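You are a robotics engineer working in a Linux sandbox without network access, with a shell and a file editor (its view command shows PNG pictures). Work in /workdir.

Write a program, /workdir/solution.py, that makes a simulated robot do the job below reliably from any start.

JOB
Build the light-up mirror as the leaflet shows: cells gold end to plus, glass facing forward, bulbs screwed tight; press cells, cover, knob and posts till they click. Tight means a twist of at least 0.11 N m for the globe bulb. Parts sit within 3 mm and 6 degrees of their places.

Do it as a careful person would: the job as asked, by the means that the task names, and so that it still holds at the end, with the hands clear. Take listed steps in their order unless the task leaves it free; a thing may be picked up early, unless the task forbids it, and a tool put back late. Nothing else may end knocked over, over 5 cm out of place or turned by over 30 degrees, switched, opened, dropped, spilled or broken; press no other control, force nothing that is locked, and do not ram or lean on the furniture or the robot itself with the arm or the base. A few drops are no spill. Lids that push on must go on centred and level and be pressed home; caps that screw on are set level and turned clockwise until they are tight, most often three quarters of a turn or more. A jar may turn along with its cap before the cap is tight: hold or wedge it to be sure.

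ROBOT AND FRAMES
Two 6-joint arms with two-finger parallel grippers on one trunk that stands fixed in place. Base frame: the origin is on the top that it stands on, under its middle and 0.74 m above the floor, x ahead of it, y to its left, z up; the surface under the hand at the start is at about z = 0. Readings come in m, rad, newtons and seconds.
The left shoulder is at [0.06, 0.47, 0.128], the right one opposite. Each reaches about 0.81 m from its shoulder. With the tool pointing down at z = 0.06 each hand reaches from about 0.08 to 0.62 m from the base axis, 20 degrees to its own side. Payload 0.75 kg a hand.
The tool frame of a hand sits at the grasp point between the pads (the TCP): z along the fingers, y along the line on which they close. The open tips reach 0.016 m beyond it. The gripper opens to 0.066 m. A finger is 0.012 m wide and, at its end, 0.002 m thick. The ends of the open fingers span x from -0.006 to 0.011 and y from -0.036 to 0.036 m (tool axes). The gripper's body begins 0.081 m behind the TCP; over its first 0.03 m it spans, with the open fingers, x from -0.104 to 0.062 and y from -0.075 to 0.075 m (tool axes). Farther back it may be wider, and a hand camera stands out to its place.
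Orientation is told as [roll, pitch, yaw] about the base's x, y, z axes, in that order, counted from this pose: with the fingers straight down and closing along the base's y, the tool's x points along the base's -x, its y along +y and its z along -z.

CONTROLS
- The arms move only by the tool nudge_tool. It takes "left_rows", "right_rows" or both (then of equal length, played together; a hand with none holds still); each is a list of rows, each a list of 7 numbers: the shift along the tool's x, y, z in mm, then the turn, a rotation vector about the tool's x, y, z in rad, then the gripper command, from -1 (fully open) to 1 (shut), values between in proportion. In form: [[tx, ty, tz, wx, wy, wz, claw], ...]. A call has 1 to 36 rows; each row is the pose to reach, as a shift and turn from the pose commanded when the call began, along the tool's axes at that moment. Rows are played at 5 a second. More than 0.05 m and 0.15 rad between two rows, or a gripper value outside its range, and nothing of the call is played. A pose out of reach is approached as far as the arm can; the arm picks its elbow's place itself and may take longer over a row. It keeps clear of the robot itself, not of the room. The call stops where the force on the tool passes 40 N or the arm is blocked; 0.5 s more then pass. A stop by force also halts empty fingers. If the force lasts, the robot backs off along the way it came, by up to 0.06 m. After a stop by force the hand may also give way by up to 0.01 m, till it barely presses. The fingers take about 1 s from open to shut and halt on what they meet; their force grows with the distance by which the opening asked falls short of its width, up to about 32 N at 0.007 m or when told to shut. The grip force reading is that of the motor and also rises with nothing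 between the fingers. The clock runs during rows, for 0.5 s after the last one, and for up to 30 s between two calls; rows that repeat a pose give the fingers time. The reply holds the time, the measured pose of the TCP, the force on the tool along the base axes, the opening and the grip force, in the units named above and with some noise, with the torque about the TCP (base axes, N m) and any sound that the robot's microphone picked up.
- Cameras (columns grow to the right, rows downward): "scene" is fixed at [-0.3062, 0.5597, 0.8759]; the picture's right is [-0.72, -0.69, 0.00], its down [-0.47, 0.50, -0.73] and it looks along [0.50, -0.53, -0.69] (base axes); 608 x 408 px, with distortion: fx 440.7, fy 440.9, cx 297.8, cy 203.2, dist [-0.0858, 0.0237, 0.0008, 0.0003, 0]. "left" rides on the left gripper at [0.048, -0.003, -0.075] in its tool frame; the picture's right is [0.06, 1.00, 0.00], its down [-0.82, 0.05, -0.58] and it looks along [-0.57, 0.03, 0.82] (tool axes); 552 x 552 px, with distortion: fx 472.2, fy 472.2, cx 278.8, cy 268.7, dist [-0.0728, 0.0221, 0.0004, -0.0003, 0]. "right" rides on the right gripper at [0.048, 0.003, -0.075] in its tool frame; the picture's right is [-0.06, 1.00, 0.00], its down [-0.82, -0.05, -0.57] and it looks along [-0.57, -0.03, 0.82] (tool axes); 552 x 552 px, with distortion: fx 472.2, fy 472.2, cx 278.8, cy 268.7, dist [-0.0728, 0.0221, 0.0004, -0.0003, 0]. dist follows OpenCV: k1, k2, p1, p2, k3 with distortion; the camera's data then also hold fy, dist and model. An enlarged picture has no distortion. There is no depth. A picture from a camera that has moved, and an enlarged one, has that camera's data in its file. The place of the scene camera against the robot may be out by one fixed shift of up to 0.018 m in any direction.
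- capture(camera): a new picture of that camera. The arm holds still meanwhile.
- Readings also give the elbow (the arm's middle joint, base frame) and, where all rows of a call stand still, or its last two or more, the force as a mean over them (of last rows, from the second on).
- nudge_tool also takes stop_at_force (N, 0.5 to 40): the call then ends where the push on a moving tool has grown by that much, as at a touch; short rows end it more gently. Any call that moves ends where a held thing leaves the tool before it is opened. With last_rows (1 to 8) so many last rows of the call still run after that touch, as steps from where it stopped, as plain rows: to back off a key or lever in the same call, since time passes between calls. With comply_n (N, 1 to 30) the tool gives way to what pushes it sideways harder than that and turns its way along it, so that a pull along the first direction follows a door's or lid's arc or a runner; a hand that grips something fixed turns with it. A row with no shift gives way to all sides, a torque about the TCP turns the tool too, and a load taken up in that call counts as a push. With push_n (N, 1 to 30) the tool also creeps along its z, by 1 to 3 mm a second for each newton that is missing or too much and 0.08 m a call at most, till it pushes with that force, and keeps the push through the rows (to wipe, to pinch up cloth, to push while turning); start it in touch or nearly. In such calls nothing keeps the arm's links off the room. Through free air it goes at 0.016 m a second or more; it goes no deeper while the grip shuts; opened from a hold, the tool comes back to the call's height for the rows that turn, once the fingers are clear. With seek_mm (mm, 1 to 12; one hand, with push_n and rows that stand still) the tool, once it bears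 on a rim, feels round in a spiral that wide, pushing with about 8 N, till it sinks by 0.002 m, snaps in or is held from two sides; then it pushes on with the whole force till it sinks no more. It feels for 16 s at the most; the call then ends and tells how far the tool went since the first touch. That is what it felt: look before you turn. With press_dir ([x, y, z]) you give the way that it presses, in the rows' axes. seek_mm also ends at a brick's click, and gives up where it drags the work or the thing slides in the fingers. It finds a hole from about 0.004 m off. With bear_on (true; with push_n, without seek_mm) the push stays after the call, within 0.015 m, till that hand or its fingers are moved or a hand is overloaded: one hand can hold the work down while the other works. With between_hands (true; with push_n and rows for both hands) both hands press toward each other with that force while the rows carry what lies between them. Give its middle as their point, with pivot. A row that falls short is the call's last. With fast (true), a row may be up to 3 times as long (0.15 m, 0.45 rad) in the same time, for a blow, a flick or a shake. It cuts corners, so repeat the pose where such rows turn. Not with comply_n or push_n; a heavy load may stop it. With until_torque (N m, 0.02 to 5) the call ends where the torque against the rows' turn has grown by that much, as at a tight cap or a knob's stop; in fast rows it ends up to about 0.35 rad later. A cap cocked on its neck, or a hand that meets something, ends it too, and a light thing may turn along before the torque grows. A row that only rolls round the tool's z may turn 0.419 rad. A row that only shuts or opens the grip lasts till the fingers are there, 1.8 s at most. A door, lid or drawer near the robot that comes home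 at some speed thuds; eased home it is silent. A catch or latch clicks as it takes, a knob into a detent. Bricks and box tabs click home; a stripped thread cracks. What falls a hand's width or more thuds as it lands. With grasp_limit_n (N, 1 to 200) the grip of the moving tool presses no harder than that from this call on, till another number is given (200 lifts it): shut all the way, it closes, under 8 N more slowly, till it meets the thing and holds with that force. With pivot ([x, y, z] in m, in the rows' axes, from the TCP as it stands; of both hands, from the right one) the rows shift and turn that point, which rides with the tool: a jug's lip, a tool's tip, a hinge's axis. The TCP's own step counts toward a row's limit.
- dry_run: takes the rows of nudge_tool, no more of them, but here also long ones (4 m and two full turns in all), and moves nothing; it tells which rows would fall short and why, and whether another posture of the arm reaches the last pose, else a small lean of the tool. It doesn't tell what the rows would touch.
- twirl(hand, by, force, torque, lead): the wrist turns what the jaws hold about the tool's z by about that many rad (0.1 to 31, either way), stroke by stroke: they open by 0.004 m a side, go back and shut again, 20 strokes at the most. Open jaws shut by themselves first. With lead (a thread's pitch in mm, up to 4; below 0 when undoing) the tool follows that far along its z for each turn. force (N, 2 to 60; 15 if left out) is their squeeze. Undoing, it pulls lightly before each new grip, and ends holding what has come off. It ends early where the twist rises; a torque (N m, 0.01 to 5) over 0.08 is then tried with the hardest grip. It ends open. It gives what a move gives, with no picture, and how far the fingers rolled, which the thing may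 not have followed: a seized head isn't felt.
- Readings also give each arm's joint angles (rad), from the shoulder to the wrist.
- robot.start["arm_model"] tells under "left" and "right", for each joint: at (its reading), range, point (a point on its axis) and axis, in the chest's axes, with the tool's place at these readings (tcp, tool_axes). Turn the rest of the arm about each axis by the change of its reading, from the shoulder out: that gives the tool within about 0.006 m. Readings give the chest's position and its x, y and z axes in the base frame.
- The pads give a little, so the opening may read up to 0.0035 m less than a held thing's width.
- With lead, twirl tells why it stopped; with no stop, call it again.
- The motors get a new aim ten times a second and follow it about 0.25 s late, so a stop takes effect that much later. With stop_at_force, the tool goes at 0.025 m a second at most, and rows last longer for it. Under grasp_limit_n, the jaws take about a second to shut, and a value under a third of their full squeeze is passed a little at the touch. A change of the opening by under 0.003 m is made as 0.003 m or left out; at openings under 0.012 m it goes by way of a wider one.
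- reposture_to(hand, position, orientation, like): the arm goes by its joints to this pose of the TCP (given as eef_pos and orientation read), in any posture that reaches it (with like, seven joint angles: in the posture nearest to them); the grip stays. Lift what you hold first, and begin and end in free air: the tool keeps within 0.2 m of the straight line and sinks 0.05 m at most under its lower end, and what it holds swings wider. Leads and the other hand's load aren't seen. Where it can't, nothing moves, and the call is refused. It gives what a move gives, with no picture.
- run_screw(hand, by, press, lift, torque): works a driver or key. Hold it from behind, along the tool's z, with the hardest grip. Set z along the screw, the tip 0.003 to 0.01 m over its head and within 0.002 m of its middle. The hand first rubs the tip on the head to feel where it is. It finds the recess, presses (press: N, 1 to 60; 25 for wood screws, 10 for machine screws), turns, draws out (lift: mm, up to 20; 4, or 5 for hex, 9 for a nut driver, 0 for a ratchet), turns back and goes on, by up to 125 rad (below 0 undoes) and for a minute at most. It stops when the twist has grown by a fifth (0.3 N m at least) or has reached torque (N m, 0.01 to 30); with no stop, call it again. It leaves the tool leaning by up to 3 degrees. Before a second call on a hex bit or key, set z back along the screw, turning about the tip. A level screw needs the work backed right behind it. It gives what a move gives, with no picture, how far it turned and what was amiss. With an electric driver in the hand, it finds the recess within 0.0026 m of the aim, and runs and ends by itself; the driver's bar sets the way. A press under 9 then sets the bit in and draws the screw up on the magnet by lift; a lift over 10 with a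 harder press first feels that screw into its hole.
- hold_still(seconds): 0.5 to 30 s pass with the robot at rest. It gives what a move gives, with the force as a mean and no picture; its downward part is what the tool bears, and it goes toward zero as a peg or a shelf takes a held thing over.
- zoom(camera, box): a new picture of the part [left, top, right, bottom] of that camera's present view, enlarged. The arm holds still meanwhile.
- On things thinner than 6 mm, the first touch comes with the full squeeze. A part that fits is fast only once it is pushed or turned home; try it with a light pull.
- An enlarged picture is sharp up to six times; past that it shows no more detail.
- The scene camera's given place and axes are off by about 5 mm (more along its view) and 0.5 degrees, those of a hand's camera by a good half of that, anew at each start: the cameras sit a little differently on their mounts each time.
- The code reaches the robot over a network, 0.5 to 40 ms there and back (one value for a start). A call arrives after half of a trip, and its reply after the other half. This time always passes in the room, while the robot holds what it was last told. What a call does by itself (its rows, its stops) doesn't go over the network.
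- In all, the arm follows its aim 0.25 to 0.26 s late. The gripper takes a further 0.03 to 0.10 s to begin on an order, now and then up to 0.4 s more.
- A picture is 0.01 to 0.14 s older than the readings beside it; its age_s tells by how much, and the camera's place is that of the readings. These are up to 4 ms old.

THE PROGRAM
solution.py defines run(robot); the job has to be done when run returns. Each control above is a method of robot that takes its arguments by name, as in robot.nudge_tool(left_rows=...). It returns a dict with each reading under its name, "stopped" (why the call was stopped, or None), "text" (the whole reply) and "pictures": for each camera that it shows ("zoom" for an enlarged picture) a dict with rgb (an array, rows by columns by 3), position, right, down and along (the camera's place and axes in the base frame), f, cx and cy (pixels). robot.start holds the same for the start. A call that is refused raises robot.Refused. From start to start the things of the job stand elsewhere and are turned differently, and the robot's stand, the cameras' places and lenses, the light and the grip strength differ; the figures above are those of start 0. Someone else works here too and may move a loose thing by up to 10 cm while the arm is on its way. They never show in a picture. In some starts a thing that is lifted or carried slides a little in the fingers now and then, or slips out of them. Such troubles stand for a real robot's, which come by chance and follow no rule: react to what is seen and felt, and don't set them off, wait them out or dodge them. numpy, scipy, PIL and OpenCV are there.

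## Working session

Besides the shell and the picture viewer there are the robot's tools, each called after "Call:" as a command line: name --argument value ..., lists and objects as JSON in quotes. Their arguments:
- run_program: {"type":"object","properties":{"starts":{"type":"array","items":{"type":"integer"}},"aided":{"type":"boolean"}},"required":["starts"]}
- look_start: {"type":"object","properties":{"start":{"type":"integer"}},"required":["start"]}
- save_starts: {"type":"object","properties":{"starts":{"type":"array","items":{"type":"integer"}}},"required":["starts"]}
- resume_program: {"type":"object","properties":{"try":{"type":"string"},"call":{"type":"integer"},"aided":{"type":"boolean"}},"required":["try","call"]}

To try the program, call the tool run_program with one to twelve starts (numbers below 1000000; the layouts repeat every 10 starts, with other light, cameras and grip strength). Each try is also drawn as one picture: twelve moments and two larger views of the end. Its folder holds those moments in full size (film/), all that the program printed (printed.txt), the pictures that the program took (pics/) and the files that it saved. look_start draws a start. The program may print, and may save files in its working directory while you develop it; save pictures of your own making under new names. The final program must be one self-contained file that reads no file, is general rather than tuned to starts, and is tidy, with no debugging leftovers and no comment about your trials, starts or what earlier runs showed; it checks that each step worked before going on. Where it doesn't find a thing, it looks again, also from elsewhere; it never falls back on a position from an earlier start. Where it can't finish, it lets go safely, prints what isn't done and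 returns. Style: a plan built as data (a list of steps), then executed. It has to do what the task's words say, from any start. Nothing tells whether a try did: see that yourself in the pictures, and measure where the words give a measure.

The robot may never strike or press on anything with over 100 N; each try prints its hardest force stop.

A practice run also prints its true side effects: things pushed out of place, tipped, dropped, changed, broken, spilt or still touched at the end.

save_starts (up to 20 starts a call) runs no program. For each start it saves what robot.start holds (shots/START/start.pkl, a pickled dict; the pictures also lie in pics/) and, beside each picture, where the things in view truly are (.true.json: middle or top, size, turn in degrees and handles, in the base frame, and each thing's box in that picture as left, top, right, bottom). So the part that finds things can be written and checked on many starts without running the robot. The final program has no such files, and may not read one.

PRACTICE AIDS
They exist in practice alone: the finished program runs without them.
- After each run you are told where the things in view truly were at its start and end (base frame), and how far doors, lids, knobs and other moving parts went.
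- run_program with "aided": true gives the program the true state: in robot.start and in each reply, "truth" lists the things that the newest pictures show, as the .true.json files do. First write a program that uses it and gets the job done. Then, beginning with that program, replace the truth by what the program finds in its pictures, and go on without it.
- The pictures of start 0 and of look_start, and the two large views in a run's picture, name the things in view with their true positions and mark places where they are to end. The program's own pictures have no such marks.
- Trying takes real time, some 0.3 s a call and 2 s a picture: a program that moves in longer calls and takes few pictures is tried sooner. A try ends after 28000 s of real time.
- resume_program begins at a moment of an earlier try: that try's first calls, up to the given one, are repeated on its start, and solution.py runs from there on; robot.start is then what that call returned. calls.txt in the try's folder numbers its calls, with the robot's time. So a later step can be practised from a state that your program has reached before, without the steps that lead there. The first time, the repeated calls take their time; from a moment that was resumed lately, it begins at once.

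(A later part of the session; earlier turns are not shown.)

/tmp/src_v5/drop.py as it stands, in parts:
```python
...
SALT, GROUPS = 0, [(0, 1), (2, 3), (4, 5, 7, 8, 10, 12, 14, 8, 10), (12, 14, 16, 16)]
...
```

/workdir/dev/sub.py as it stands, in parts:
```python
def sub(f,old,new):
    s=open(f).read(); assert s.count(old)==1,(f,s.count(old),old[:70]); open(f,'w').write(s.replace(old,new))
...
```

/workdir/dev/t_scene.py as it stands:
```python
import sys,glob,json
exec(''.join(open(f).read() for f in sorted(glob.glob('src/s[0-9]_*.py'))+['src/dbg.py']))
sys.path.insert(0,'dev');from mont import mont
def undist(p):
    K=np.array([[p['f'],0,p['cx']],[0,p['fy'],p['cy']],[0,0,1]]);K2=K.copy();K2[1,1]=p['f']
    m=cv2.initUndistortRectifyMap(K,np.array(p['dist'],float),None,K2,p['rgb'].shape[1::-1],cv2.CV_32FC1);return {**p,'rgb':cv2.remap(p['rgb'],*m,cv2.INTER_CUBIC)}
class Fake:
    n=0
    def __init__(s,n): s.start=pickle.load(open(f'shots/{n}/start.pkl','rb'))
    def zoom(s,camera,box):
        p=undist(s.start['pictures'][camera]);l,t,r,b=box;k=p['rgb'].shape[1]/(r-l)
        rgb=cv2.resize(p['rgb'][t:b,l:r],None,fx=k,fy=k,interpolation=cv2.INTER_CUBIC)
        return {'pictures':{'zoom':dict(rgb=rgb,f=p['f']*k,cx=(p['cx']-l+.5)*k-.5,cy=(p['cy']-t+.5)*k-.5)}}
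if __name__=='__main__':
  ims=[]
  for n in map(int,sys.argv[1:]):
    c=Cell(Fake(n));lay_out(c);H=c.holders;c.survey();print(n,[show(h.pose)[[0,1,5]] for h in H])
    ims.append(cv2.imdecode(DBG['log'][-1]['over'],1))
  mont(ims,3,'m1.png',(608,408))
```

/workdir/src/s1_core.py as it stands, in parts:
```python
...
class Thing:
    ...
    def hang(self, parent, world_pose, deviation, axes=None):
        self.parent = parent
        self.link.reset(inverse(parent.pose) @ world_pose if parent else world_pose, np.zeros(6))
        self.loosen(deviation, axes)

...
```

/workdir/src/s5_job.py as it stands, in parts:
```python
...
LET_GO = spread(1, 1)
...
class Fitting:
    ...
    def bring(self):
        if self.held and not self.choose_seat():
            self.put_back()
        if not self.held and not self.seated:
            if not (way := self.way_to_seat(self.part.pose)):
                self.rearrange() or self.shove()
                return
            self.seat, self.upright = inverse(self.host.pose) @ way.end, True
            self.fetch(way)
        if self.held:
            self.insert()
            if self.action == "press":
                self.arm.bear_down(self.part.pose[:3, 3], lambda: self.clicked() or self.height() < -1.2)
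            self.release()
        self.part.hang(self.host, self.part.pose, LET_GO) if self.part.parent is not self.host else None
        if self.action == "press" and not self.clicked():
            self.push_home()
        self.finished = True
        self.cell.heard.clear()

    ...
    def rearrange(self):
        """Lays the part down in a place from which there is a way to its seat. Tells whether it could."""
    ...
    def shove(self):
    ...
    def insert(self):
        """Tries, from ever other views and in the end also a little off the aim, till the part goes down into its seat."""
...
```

```bash
cd /workdir; sed -n 330,630p src/s5_job.py; cat src/drop.py
```

```text
        arm.grip(OPEN)
        arm.travel(above(top + 25))
        part.loosen(spread((1, 1, 0), (0, 0, 0.4)), pose(part.middle))
        sight = self.vision.follow(self.vision.snap(arm.camera), part, pose(part.middle))[part]
        if not sight.good or (sight.quality < 0.45 and self.tries == 1):
            raise Trouble("it is not as it was")
        arm.grip(opening)
        for _ in range(3):
            arm.steady(above(top), 1.0)
            if not self.vision.look(arm.camera, part.middle, 150)[part].good:
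                raise Trouble("it is not where it was")
            note("fetch miss", arm.pose[:3, 3] - above(top)[:3, 3])
            if norm((arm.pose - above(top))[:2, 3]) < 1.3:
                break
        arm.rise(above(0)[2, 3] - arm.pose[2, 3], 4)
        note("at grasp", arm.pose[:3, 3] - above(0)[:3, 3])
        if arm.pose[2, 3] > above(0)[2, 3] + 2:
            arm.rise(above(0)[2, 3] - arm.pose[2, 3], 2)
        if norm((arm.pose - above(0))[:3, 3]) > 4.5:
            raise Trouble("the fingers did not get round it")

    def take(self, force=200):
        self.arm.grip(0, force)
        if not 0.8 * self.kind.width - 1 < self.arm.width < self.kind.width + 2.5:
            raise Trouble("the fingers missed it")

    def fetch(self, way):
        part, self.arm, self.grasp = self.part, way.arm, way.grasp
        note("grasp", way.arm.side, f"{np.arccos(-(part.pose @ way.grasp)[2, 2].clip(-1)) / DEG:.0f}/{np.arccos(-(way.end @ way.grasp)[2, 2].clip(-1)) / DEG:.0f}", way.cost, way.opening, show(way.grasp), show(self.seat))
        self.failed.append(part.pose @ way.grasp)
        self.close_in(way.opening)
        self.take()
        self.failed.pop()
        if part.parent in self.cell.holders:
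            part.parent.loosen(FLAT / 2)
        if not self.over_seat:
            self.home = part.parent, inverse(part.parent.pose) @ part.pose
        part.hang(self.arm, part.pose, GRIPPED * (1 if self.tries == 1 else 2.5), self.arm.pads)
        self.lift()
        self.check_hold(self.arm.camera)

    def lift(self):
        """Lifts the part clear of its seat, or of whatever else it stands in."""
        if self.over_seat:
            height = self.depth + 10 - self.height()
        else:
            holder, place = self.home
            height = self.kind.lift + (holder.pose @ place - self.part.pose)[2, 3]
        if height > 0:
            self.arm.rise(height)

    def check_hold(self, camera, focus=None, span=None):
        """Looks how the part sits between the pads now."""
        part, arm = self.part, self.arm
        if not self.gripped:
            raise Trouble("it slipped out of the fingers")
        picture = self.vision.snap(camera, focus, span)
        part.loosen(SLIDE * (0.7, 1.5, 1, 1, 1, 0.8), arm.pads)
        sights = self.vision.fit(picture) if camera is arm.camera else self.vision.follow(picture, part, arm.pads)
        note("held", arm.width, show(inverse(part.pose) @ arm.pose @ inverse(self.grasp)))
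        return sights

    # putting in

    def above_seat(self, height):
        """The tool pose that holds the part that high above its seat: upright, or else with the hand as it took it."""
        seat, tool = self.host.pose @ self.seat, inverse(self.part.pose) @ self.arm.pose
        if self.upright:
            return raised(seat @ tool, height)
        misses = apply(seat @ self.grasp @ inverse(tool), self.kind.marks) - apply(seat, self.kind.marks)
        return pose(-np.r_[misses[:, :2].mean(0), misses[:, 2].min() - height]) @ seat @ self.grasp

    def choose_seat(self):
        """Finds a turn of the seat that can be reached with the part as it sits in the fingers now."""
        gap, seat = self.cell.gauge(self.arm, [self.part], alone=True, tips=False), self.seat
        for self.upright, turn in product((True, False), self.turns):
            self.seat = seat @ turned(Z, turn * DEG)
            if strain(self.arm, self.above_seat(0), self.depth + 25, lambda joints: gap(joints) + 2) < np.inf:
                return True
        self.seat = seat
        return False

    def misses(self):
        """How far each of the part's marks is from where it belongs."""
        return apply(self.part.pose, self.kind.marks) - apply(self.host.pose @ self.seat, self.kind.marks)

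    def height(self):
        return self.misses()[:, 2].max()

    def watch(self, height):
        """Lets the free hand's camera see the part's marks, at about that height, against the host."""
        camera, place = self.cell.other(self.arm).camera, raised(self.host.pose @ self.seat, height + 6)
        length = norm(self.kind.marks[0])
        views = [(place[:3, 3], 90 + length)] if length < 50 else [(mark, 90) for mark in apply(place, self.kind.marks)]
        return [self.vision.look(camera, *view) for view in views]

    def oversee(self):
        """Makes sure, with the free hand's camera, of the part in the hand and of its host."""
        camera, place = self.cell.other(self.arm).camera, (self.host.pose @ self.seat)[:3, 3] + Z * (self.depth + 10)
        sights = self.check_hold(camera, place, 220 + norm(self.kind.marks[0]))
        if sights[self.host].length > 150 and not sights[self.host].good:
            raise Trouble(f"the {self.host.name} is not where it was")

    def viewpoints(self):
        """Takes the free hand from one place to the next from which it sees the seat."""
        target = (self.host.pose @ self.seat)[:3, 3] + Z * (self.depth + 10)
        others = [self.arm.solve(self.above_seat(height)) for height in (0, self.depth + 30)]
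        others = [joints for joints in others if joints is not None]
        for _ in range(2):
            for _ in self.cell.tour(self.cell.other(self.arm), target, [self.part], 6, others=others):
                self.oversee()
                self.watch(self.height())
                yield

    def insert(self):
        """Tries, from ever other views and in the end also a little off the aim, till the part goes down into its seat."""
        kind, arm = self.kind, self.arm
        arm.travel(self.above_seat(self.depth + 25))
        self.check_hold(arm.camera)
        self.vision.look(self.cell.scene, self.part.middle, 260)
        viewpoints = self.viewpoints()
        next(viewpoints, None)
        arm.settle(self.above_seat(self.depth + 10))
        self.cell.heard.clear()
        for attempt in range(10):
            next(viewpoints, None)
            probe = 0.3 * max(0, attempt - 3) * np.array([np.cos(2.4 * attempt), np.sin(2.4 * attempt), 0])
            for _ in range(3):
                marks = apply(inverse(arm.pose) @ self.part.pose, kind.marks)
                arm.steady(pose(probe) @ self.above_seat(self.depth + 3), kind.play, marks)
                self.part.loosen(spread(0.2, 0.15), arm.pads)
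                self.watch(self.depth)
                note("hover", self.misses().ravel())
                if norm((self.misses() - probe)[:, :2], axis=1).max() < kind.play + 0.3:
                    break
            self.descend()
            self.host.loosen(FLAT * (self.host is not self.cell.table))
            if self.clicked():
                return
            self.oversee()
            note("lowered", self.misses().ravel())
            if self.height() < kind.shy:
                return
            self.lift()
            if not self.choose_seat():
                break
        raise Trouble("it would not go in")

    def descend(self):
        """Lowers the part bit by bit, till it is at its seat or something holds it up."""
        while (height := self.misses()[:, 2].mean()) > 0.8 and not self.clicked():
            inside = height < self.depth - 8
            if self.arm.bearing() > (11 if inside else 7):
                break
            self.arm.rise(-min(height + 1, 14 if inside and self.arm.bearing() < 4 else 6), 3.5)
            note("  down", self.misses().ravel(), self.arm.bearing(), self.cell.heard)
        self.arm.ease()

    def clicked(self):
        return self.action == "press" and any(word in sound for sound in self.cell.heard for word in ("snap", "click"))

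    def push_home(self):
        """Presses the part home from above, with shut fingers."""
        arm, top = self.arm, apply(self.part.pose, Z * self.part.shape.corners()[:, 2].max())
        gap = self.cell.gauge(arm, [self.part], 0, alone=True, tips=False)
        tools = [pointing(top, heading, lean) @ pose(-TIPS) for heading in ROUND for lean in (0, 10, 20)]
        tool = min(tools, key=lambda tool: strain(arm, tool, 25, gap))
        arm.grip(0)
        arm.travel(raised(tool, 25))
        arm.steady(raised(tool, self.kind.shy + 2), 1.5)
        arm.rise(tool[2, 3] - arm.pose[2, 3] - 1, 2)
        arm.bear_down(apply(tool, TIPS), self.clicked)
        arm.rise(25)
        arm.grip(OPEN)
        if not self.clicked():
            raise Trouble("it did not click")
        self.part.hang(self.host, self.host.pose @ self.seat, LET_GO / 2)

    def let_go(self, place, deviation):
        """Opens the fingers, draws them off the part and looks at it."""
        part, arm = self.part, self.arm
        part.hang(self.host, place, deviation)
        for thing in {self.host, self.cell.holders[0]} - {self.cell.table}:
            thing.loosen(FLAT / 3)
        arm.grip(self.kind.width + 2 * self.kind.room[1])
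        arm.rise(self.headroom(arm.pose) + 10)
        arm.grip(OPEN)
        return self.vision.look(arm.camera)

    def release(self):
        sights = [self.let_go(self.host.pose @ self.seat, LET_GO), *self.watch(0)]
        note("left", show(inverse(self.host.pose @ self.seat) @ self.part.pose))
        if not self.clicked() and not (self.seated and any(sight[self.part].good for sight in sights)):
            raise Trouble("it did not stay in its seat")

    # screwing

    def screw(self):
        """Turns the part, stroke by stroke and following it down, till it takes a twist of TWIST."""
        part = self.part
        self.arm = arm = self.cell.nearest_arms(part.pose)[0]
        outward = np.arctan2(*(part.pose[:3, 3] - arm.pivots[0])[1::-1]) / DEG
        self.grasp = inverse(part.pose) @ pointing(apply(part.pose, GLOBE) + Z * 4, outward)
        self.close_in(self.kind.width + 2 * self.kind.room[0])
        to_go = self.height() + 1
        part.loosen(spread((0, 0, 3), 0))
        arm.roll(-STROKE / 2)
        for stroke in range(12):
            self.take(16)
            free = arm.roll(STROKE, np.clip(to_go - 1.3 * stroke, 0, 1.3), 0.1, until_torque=0.15)
            note(tell(self, "stroke"))
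            if not free:
                break
            arm.grip(self.kind.width + 9)
            arm.roll(-STROKE)
        self.take()
        tight = not free and arm.twist(TWIST)
        note(tell(self, f"tight {tight}"))
        sight = self.let_go(raised(self.host.pose @ self.seat, 2), spread((0.5, 0.5, 3), 1))[part]
        note("screwed", show(inverse(self.host.pose @ self.seat) @ part.pose))
        self.finished = tight and sight.good and self.height() < 4
        if not self.finished:
            raise Trouble("it is not yet tight")


# ---------------------------------------------------------------- doing the job

def learn(cell, arm):
    """Lets a hand learn its errors by seeing the holders from several sides. Tells how well the views agree."""
    plinth, *trays = cell.holders
    tray, matches = min(trays, key=lambda t: norm(t.pose[:3, 3] - arm.pivots[0])), []
    cell.calibrate(arm)
    for holder, count, distances in ((plinth, 1, (330, 290)), (plinth, 3, (230, 280)), (tray, 2, (310, 360))):
        for _ in cell.tour(arm, apply(holder.pose, Z * 30), [holder], count, distances, (45, 60, 75), 45):
            matches.append(cell.pin(cell.vision.snap(arm.camera), holder))
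    note("learnt", arm.side, np.array(matches), arm.offsets.error / DEG, arm.base.error, arm.camera.link.error * (1, 1, 1, 57, 57, 57))
    cell.withdraw(arm)
    return np.mean(sorted(matches)[:3])


def get_bearings(cell):
    """Finds the holders, and has each arm learn its errors."""
    plinth = cell.holders[0]
    cell.survey()
    leaflet = [(x, y, z) for x, z in ((160, 0), (400, 0), (400, 275), (285, 275)) for y in (-220, 220)]
    cell.backdrop = [(plinth.pose, Solid(leaflet))]
    for arm in cell.arms:
        for needed in (0.7, 0.65, 0):
            undo = cell.vision.remember(plinth)
            if learn(cell, arm) > needed:
                break
            undo()


def assign(cell):
    """Gives each step of the plan its part; a step that screws works on the part of the step before."""
    stock, fittings = list(cell.things), []
    for step in PLAN:
        part = fittings[-1].part if step.action == "screw" else stock.pop([t.name for t in stock].index(step.part))
        host = next(t for t in cell.things if t.name == step.host)
        fittings.append(Fitting(cell, step.action, part, host, pose(step.seat)))
        cell.nests[step.part].append((host, pose(step.seat)))
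    return fittings


def work_through(fittings):
    """Always works on the first step that is not done."""
    while not all(fitting.done for fitting in fittings):
        for fitting in fittings:
            fitting.finished = fitting.done
        next(fitting for fitting in fittings if not fitting.finished).attempt()


def clear_hands(cell, fittings):
    """Puts back what is still held, and takes both hands away from the work."""
    moves = [fitting.abandon for fitting in fittings if fitting.tries and not fitting.done]
    for move in moves + [partial(cell.withdraw, arm) for arm in cell.arms]:
        try:
            move()
        except (Trouble, cell.robot.Refused) as trouble:
            print("on leaving:", trouble)


def run(robot):
    cell = Cell(robot)
    lay_out(cell)
    fittings = assign(cell)
    try:
        get_bearings(cell)
        work_through(fittings)
    except (Trouble, robot.Refused) as trouble:
        print("giving up:", trouble)
    clear_hands(cell, fittings)
    left = [f"{fitting.action} {fitting.part.name}" for fitting in fittings if not fitting.done]
    print("not done: " + ", ".join(left) if left else "the mirror is built")


# practice only: lets parts fall on the way, to try the recovery
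TRIES = 4
DROPS = {}
def plan_drops(robot):
    seed = int(abs(robot.start['left_eef_pos'][0] * 1e4 + robot.start['pictures']['scene']['position'][0] * 1e6)) + SALT
    g = DBG['rng'] = np.random.default_rng(seed)
    for group in GROUPS: DROPS[int(g.choice(group))] = g.uniform(0.1, 0.95)
SALT, GROUPS = 0, [(0, 1), (2, 3), (4, 5, 7, 8, 10, 12, 14, 8, 10), (12, 14, 16, 16)]
_play = Arm.play
def play_(self, path, leads=None, **options):
    k = int(''.join(c for c in DBG['tag'] if c.isdigit()) or -1)
    if k in DROPS and self.cell.contents(self) and traceback.extract_stack()[-2].name == 'travel':
        n = max(1, int(len(path) * DROPS.pop(k))); robot = self.cell.robot; part = self.cell.contents(self)[0]
        real = robot.nudge_tool
        def fake(**kw):
            rows = kw[self.side + '_rows']; m = min(n, len(rows))
            rows = [r[:6] + [1 - min(66, self.width + 12) / 33 if i >= m - 1 else r[6]] for i, r in enumerate(rows[:m + 2])]
            real(**{self.side + '_rows': rows})
            r = real(**{self.side + '_rows': [[0] * 6 + [1]] * 5})
            return dict(r, stopped='let fall')
        robot.__dict__['nudge_tool'] = fake
        try: _play(self, path)
        finally:
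            del robot.__dict__['nudge_tool']
            note('DROP', k, part.name, show(part.pose)); _print('DROP', k, part.name, part.middle.round())
    return _play(self, path, leads, **options)
Arm.play = play_
def work_through(fittings):
    plan_drops(fittings[0].cell.robot); lost = []
    for f in fittings:
        if 'post' in lost and f.part.name in ('mirror', 'rail', 'bulb') or 'rail' in lost and f.part.name == 'bulb': continue
        if f.action == 'screw' and f is not fittings[9]: continue
        try:
            while not f.done: f.attempt()
        except Trouble as t:
            print('LOST', t); lost.append(f.part.name)
            with suppress(Trouble): f.abandon()
```

```bash
cd /workdir; cat dev/sub.py; cat src/dbg.py; cat dev/drops.py
```

```text
def sub(f,old,new):
    s=open(f).read(); assert s.count(old)==1,(f,s.count(old),old[:70]); open(f,'w').write(s.replace(old,new))
def between(f,start,end,new):
    s=open(f).read(); assert s.count(start)==1,(f,s.count(start),start); i=s.index(start); e=s.index(end,i); open(f,'w').write(s[:i]+new+s[e:])
c,a,j,k,kit=['/workdir/src/'+n for n in('s4_cell.py','s3_arm.py','s5_job.py','s1_core.py','s2_kit.py')]


import pickle, time, os, traceback
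np.set_printoptions(precision=2, suppress=True, linewidth=170)
DBG = dict(n=0, tag='', log=[], keep=False, dir='.')
def overlay(vision, picture, sights=None):
    im = picture.rgb[..., ::-1].copy()
    for t in ([t for t in vision.things if t.known] + [t for t in (sights or {}) if t not in vision.things]):
        m = vision.visible(picture, t, t.pose)[0]
        if m.sum() < 2: continue
        px = vision.trace(picture, t, t.pose, m)[1].round().astype(int)
        im[px[:, 1], px[:, 0]] = (0, 255, 0) if sights is None or sights[t].good else (0, 0, 255)
    return im if picture.camera.name == 'scene' else im[::-1, ::-1].copy()
def said(sights): return ' '.join(f'{t.name[:6]}:{s.length:.0f}/{s.edges:.2f}/{s.colour:.2f}' + ('' if s.good else '!') for t, s in sights.items() if s.length > 0)
def record(vision, picture, sights, what=''):
    DBG['n'] += 1; n = DBG['n']
    ok, jpg = cv2.imencode('.jpg', overlay(vision, picture, sights), [1, 90])
    cam = picture.camera
    DBG['log'].append(dict(n=n, tag=DBG['tag'], what=what, cam=cam.name, over=jpg, raw=cv2.imencode('.png', picture.rgb)[1] if DBG['keep'] else cv2.imencode('.jpg', picture.rgb, [1, 93])[1],
        f=picture.focal, c=picture.centre, pose=cam.pose, text=said(sights or {}),
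        things=[(t.name, t.pose, sights[t].good if sights else None, getattr(t.parent, 'name', getattr(t.parent, 'side', None))) for t in vision.things if t.known],
        arms=[(a.pose, a.width, a.joints) for a in vision.arms], truth=DBG.get('last', {}).get('truth'), call=vision.cell.robot.n))
    note(f'  #{n} {cam.name[0]} {what}', said(sights or {}))
_fit, _acq = Vision.fit, Vision.acquire
def fit_(self, picture, things=None, start=None, widest=14):
    s = _fit(self, picture, things, start, widest)
    if not DBG.get('in'): record(self, picture, s)
    return s
def acq_(self, picture, things, *a, **k):
    DBG['in'] = True; t = time.time()
    r = _acq(self, picture, things, *a, **k); DBG['in'] = False
    if r or not k.get('bar', a[5] if len(a) > 5 else 0): record(self, picture, defaultdict(Sight, {t: self.judge(picture, t) for t in things if t.known}), f'acquire {things[0].name} {r:.2f} {time.time()-t:.0f}s')
    return r
Vision.fit, Vision.acquire = fit_, acq_
_cal = Cell.calibrate
def cal_(self, arm):
    DBG['in'] = True; _cal(self, arm); DBG['in'] = False
Cell.calibrate = cal_
def calsum():
    c = sorted(DBG.pop('cal'), key=lambda r: -r[0]); best = c[0]
    other = next((r for r in c if norm(r[1] - best[1]) > 1.5), c[-1])
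    return f"{best[0]:.2f} {best[1].round(1)} x{sum(norm(r[1] - best[1]) < 0.7 for r in c)} next {other[0]:.2f} {other[1].round(1)}"
def show(m): return np.r_[m[:3, 3], rotation_vector(m) / DEG].round(1)
TXT = []
def dump():
    pickle.dump(DBG.get('calls'), open(DBG['dir'] + '/calls.pkl', 'wb'))
    pickle.dump(DBG['log'], open(DBG['dir'] + '/log.pkl', 'wb')); open(DBG['dir'] + '/dbg.txt', 'w').write('\n'.join(TXT) + '\n')
_call = Cell.call
def call_(self, control, **k):
    r = _call(self, control, **k)
    if control != 'zoom': DBG['reply'] = r
    for a in self.arms:
        if a.side + '_rows' in k and a.command is not None:
            row = k[a.side + '_rows'][-1]; _, piv, ax = a._chain(a.joints); m = a._chain(a.joints)[0]
            J = np.c_[np.cross(ax, m[:3, 3] - piv) / 1000, ax]
            DBG.setdefault('calls', []).append(dict(n=self.robot.n, tag=DBG['tag'], side=a.side, cmd=a._invert(a.command @ pose(row[:3], row[3:6]), a.joints), q=a.joints, aim=a.aim, rows=len(k[a.side + '_rows']),
                tau=J @ np.r_[r[a.side + '_ft_force'], r[a.side + '_wrist_torque']], F=r[a.side + '_ft_force'], J=J))
    odd = {a: b for a, b in r.items() if not any(w in a for w in ('eef', 'orient', 'force', 'torque', 'width', 'joint', 'elbow', 'chest', 'clock', 'text', 'pictures', 'truth', 'arm_model', 'allow', 'so far', 'stopped in')) and b}
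    if control == 'zoom': odd = {a: b for a, b in odd.items() if a == 'heard'}
    if odd: note('   !', self.robot.n, control, {a: b for a, b in odd.items() if not a.startswith('stop') or a == 'stopped'})
    return r
Cell.call = call_
_print = print
def note(*a):
    if len(a) == 1 and a[0] is None: return
    s = ' '.join(str(np.round(x, 2)) if isinstance(x, float) else str(x) for x in a); TXT.append(s.replace('array', ''))
    if DBG.get('echo'): _print(TXT[-1])
def print(*a): note('PRINT', *a); _print(*a)
class Counter:
    def __init__(self, robot, start, n): self.robot, self.start, self.n, self.Refused = robot, start, n, robot.Refused
    def __getattr__(self, name):
        def f(**k):
            self.n += 1
            DBG['last'] = getattr(self.robot, name)(**k)
            return DBG['last']
        return f
ARMKEYS = 'joints aim lag trend command drag opening adrift width'.split()
def save_state(cell, k):
    nodes = cell.things + cell.arms + [cell.table]
    st = {a: b for a, b in cell.robot.start.items() if a != 'pictures'}
    st['pictures'] = {n: {**p, 'rgb': p['rgb'].shape} if not isinstance(p['rgb'], tuple) else p for n, p in cell.robot.start['pictures'].items()}
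    DBG.setdefault('states', {})[k] = dict(call=cell.robot.n, start=st, mean=cell.belief.mean.copy(), cov=cell.belief.cov.astype(np.float64).copy(),
        things=[(t.link.anchor.copy(), t.known, nodes.index(t.parent) if t.parent else None) for t in cell.things],
        arms=[{a: np.copy(getattr(arm, a)) if isinstance(getattr(arm, a), np.ndarray) else getattr(arm, a) for a in ARMKEYS} for arm in cell.arms],
        backdrop=[(p, s.corners) for p, s in cell.backdrop])
    pickle.dump(DBG['states'], open(DBG['dir'] + '/states.pkl', 'wb'))
def restore(cell, S):
    nodes = cell.things + cell.arms + [cell.table]
    cell.belief.mean, cell.belief.cov = S['mean'], S['cov']
    for t, (a, k, p) in zip(cell.things, S['things']): t.link.anchor, t.known, t.parent = a, k, (None if p is None else nodes[p])
    for arm, d in zip(cell.arms, S['arms']): arm.__dict__.update(d)
    cell.backdrop = [(p, Solid(c)) for p, c in S['backdrop']]
STATE = None
def only(robot): return range(17)
_attempt, _bearings, _assign, _run = Fitting.attempt, get_bearings, assign, run
def attempt_(self):
    cell, k = self.cell, DBG['fittings'].index(self)
    if not self.tries: save_state(cell, k)
    DBG['tag'] = f"{k}{self.part.name}"; note('==', k, self.part.name, self.action, 'call', cell.robot.n, DBG.get('reply', {}).get('clock'))
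    _attempt(self)
    if self.done: save_state(cell, k + 1)
    dump()
Fitting.attempt = attempt_
def assign(cell):
    DBG['fittings'] = fs = _assign(cell)
    for k, f in enumerate(fs): f.finished = bool(STATE and k < STATE['k'])
    return [f for k, f in enumerate(fs) if k in only(cell.robot) and not f.finished]
def get_bearings(cell):
    DBG['cell'] = cell
    if STATE: restore(cell, STATE)
    else: _bearings(cell); note([show(h.pose) for h in cell.holders])
def run(robot):
    t = time.time(); start, n = robot.start, 0
    if STATE:
        start, n = dict(STATE['start']), STATE['call']
        start['pictures'] = {a: {**p, 'rgb': np.zeros(p['rgb'], np.uint8)} for a, p in start['pictures'].items()}
    try: _run(Counter(robot, start, n))
    except Exception as e: TXT.append(traceback.format_exc()); _print('EXC', DBG['tag'], repr(e))
    _print('real', int(time.time() - t), 'pics', DBG['n']); dump()
def tell(job, w):
    arm = job.arm; r = DBG['reply']
    return f"{w} j6 {arm.joints[5]:.2f} T {r[arm.side + '_wrist_torque'][2]} w {arm.width:.1f} {arm.pose[:3, 3] - (job.part.pose @ job.grasp)[:3, 3]}"
def keep_hunt(hunt):
    H = DBG.setdefault('hunts', [])
    H.append(dict(tag=DBG['tag'], name=hunt.part.name, pose=hunt.part.pose, truth=DBG.get('last', {}).get('truth'), holders=[h.pose for h in hunt.cell.holders], nests=[h.pose @ p for h, p in hunt.cell.nests[hunt.part.name]], views=DBG.pop('views')))
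    pickle.dump(H, open(DBG['dir'] + '/hunts.pkl', 'wb')); return len(H) - 1
_add = Hunt.add
def add_(self, picture):
    _add(self, picture); p, bodies, blots = self.views[-1]
    DBG.setdefault('views', []).append(dict(jpg=cv2.imencode('.jpg', p.rgb, [1, 96])[1], f=p.focal, cx=p.centre[0], cy=p.centre[1], pose=p.camera.pose, truth=DBG.get('last', {}).get('truth'), blots=blots.astype(np.float32),
        bodies=[(m, [(s.corners.astype(np.float32), s.openings) for s in solids]) for m, solids in bodies]))
Hunt.add = add_
"""drops.py RUN.. : truth against belief after each induced drop"""
import sys,pickle,glob,re,numpy as np
NM=dict(cell='blue cell',cover='battery cover',knob='dimmer knob',post='grooved post',rail='bulb rail',bulb='globe bulb',magnifier='round magn',mirror='mirror panel')
IDX={0:3,1:4,2:5,3:6,4:11,5:12,6:13,7:14,8:7,10:8,12:9,14:10,16:15}
for r in sys.argv[1:]:
  for d in sorted(glob.glob(f'runs/{r}*')):
    L=open(d+'/dbg.txt').read().split('\n'); log={e['n']:e for e in pickle.load(open(d+'/log.pkl','rb'))}
    for i,l in enumerate(L):
        if not l.startswith('DROP'): continue
        k,name=int(l.split()[1]),l.split()[2]; ns=[]; out='ok'; seen=0
        for m in L[i+1:]:
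            if m.startswith('==') and int(m.split()[1])!=k: break
            if m.startswith('PRINT'): seen+=1; out='LOST' if 'LOST' in m else out
            if (q:=re.match(r'  #(\d+)',m)) and seen==1: ns.append(int(q.group(1)))
            if m.startswith('grasp') and seen==1: seen+=1
        e=log[ns[-1]]; nm,P,_,par=e['things'][IDX[k]]
        mid=dict(cell=0,cover=11,knob=8,post=77,rail=15,bulb=28,magnifier=49,mirror=60)[name]; c=P[:3,3]+P[:3,2]*mid
        T=[t for n in ns[::-1] for t in log[n]['truth'] or [] if NM[name] in t['name']]
        t=min(T,key=lambda t:np.linalg.norm(np.array(t['centre'])*1000-c),default=None)
        print(d[-2:],k,name,f'#{ns[0]}-{ns[-1]}',out,'belief',c.round().astype(int),'tilt %.0f'%np.degrees(np.arccos(P[2,2].clip(-1,1))),par,'| truth',t and ((np.array(t['centre'])*1000).round().astype(int).tolist(),t['yaw'],t['tilt'],t['foot_top_z']))
```

```bash
cd /workdir; export OMP_NUM_THREADS=1 OPENBLAS_NUM_THREADS=1; cat > /tmp/e.py <<'EOF'
import sys; sys.path.insert(0,'dev')
from sub import *
sub(j,"""                self.rearrange() or self.shove()
""","""                if not self.rearrange():
                    self.shove()
""")
sub(j,"""        self.part.hang(self.host, self.part.pose, LET_GO) if self.part.parent is not self.host else None
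""","""        if self.part.parent is not self.host:
            self.part.hang(self.host, self.part.pose, LET_GO)
""")
sub('src/drop.py',"SALT, GROUPS = 0, [(0, 1), (2, 3), (4, 5, 7, 8, 10, 12, 14, 8, 10), (12, 14, 16, 16)]","SALT, GROUPS = 1, [(0,), (1,), (2, 3), (4, 5, 8, 10, 8, 10), (12, 14, 16)]")
sub('src/drop.py',"TRIES = 4","TRIES = 5")
EOF
python /tmp/e.py; cat dev/t_fake.py | head -60; time python dev/t_fake.py 1 12 2>&1 | tail -20
```

```text
# kinematic dry run without pictures: checks reach, routes and grasps
exec(open('dev/t_scene.py').read().split("if __name__")[0])
import json
class Ideal(Fake):
    def __init__(s,n): super().__init__(n);s.state={k:v for k,v in s.start.items()};s.state.update(stopped=None,text='',left_wrist_torque=[0,0,.4],right_wrist_torque=[0,0,.4]);s.cmd={};s.rows=0
    def _set(s,side,m):
        a=[a for a in s.cell.arms if a.side==side][0];q=a._invert(m,a.joints if a.command is None else a.aim);assert q is not None
        s.cmd[side]=m;q=q-a.lag;m=a._chain(q)[0];r=(m@FINGERS_DOWN)[:3,:3]
        s.state[side+'_eef_pos']=m[:3,3]/1000;s.state[side+'_orientation']=[np.arctan2(r[2,1],r[2,2]),-np.arcsin(r[2,0]),np.arctan2(r[1,0],r[0,0])];s.state[side+'_joint angles']=np.insert(q,2,0)
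    def reposture_to(s,hand,position,orientation,like): s._set(hand,reading({hand+'_eef_pos':position,hand+'_orientation':orientation},hand));return dict(s.state)
    Refused=ValueError
    def hold_still(s,**k): return dict(s.state)
    def twirl(s,**k): return dict(s.state,stopped='tight')
    def nudge_tool(s,**k):
        for side in('left','right'):
            if side+'_rows' in k:
                r=k[side+'_rows'][-1];s.rows+=len(k[side+'_rows'])+2.5;s.state['clock']=s.rows/5
                if side in s.cmd: s._set(side,s.cmd[side]@pose(r[:3],r[3:6]))
                s.state[side+'_width']=max((1-r[6])*.033,s.hold if r[6]==1 else 0)
        return dict(s.state,stopped='torque' if 'until_torque' in k else None)
def only(robot): return range(17)
Cell.calibrate=lambda s,a:None
Vision.snap=lambda s,*a,**k:None
Vision.fit=lambda s,*a,**k:defaultdict(lambda:Sight(100,1,1))
def acq(s,p,things,*a,**k):
    if not things[0].known:
        t=json.load(open(f'shots/{N}/pics/000_scene.true.json'));t=t if isinstance(t,list) else t['things'];nm={'bulb tray':'bulb holder','frame tray':'frame holder'}.get(things[0].name)
        x=[x for x in t if x['name']==nm]
        things[0].hang(None,pose((x[0]['centre'][0]*1000,x[0]['centre'][1]*1000,0),Z*(x[0]['yaw']+90)*DEG) if x else pose((176,0,0)),FLAT)
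    for t in things: t.known=True
    return True
Vision.acquire=acq
Arm.bear_down=lambda s,*a:s.cell.heard.append("snap") if s.opening<1 and not s.cell.contents(s) or np.random.rand()<.5 else None
Vision.follow=lambda s,*a,**k:defaultdict(lambda:Sight(100,1,1))
_ci=Cell.__init__
def ci(s,robot):
    _ci(s,robot);robot.robot.cell=s
    for a in s.arms: s.belief.mean[a.offsets.at]=np.random.default_rng(N+len(a.side)).normal(0,1,6)*np.array([1,1,1,3,3,3])*DEG*ERR
Cell.__init__=ci
_fi=Fitting.attempt
def fi(s): s.cell.robot.robot.hold=s.kind.width/1000;_fi(s)
Fitting.attempt=fi
DBG['dir']='/tmp';ERR=float(sys.argv[1])
for N in map(int,sys.argv[2:]):
    TXT.clear();r=Ideal(N);r.hold=0;run(r);_print(N,r.state['clock'],[' '.join(l.split()[1:3]) for l in TXT if l.startswith(('grasp','narrow'))])
the mirror is built
real 23 pics 0
12 879.5 ['right 0/0', 'right 0/0', 'right 0/0', 'right 0/0', 'left 18/18', 'left 0/0', 'left 10/10', 'left 0/0', 'right 26/26', 'right 10/10', 'right 0/0', 'right 0/0', 'left 15/15', 'way 15']
real	0m24.438s
user	0m23.996s
sys	0m0.304s
```

```bash
cd /workdir; sh build.sh src/dbg.py src/drop.py; cp -r src /tmp/src_v6
```

```text
(no output)
```

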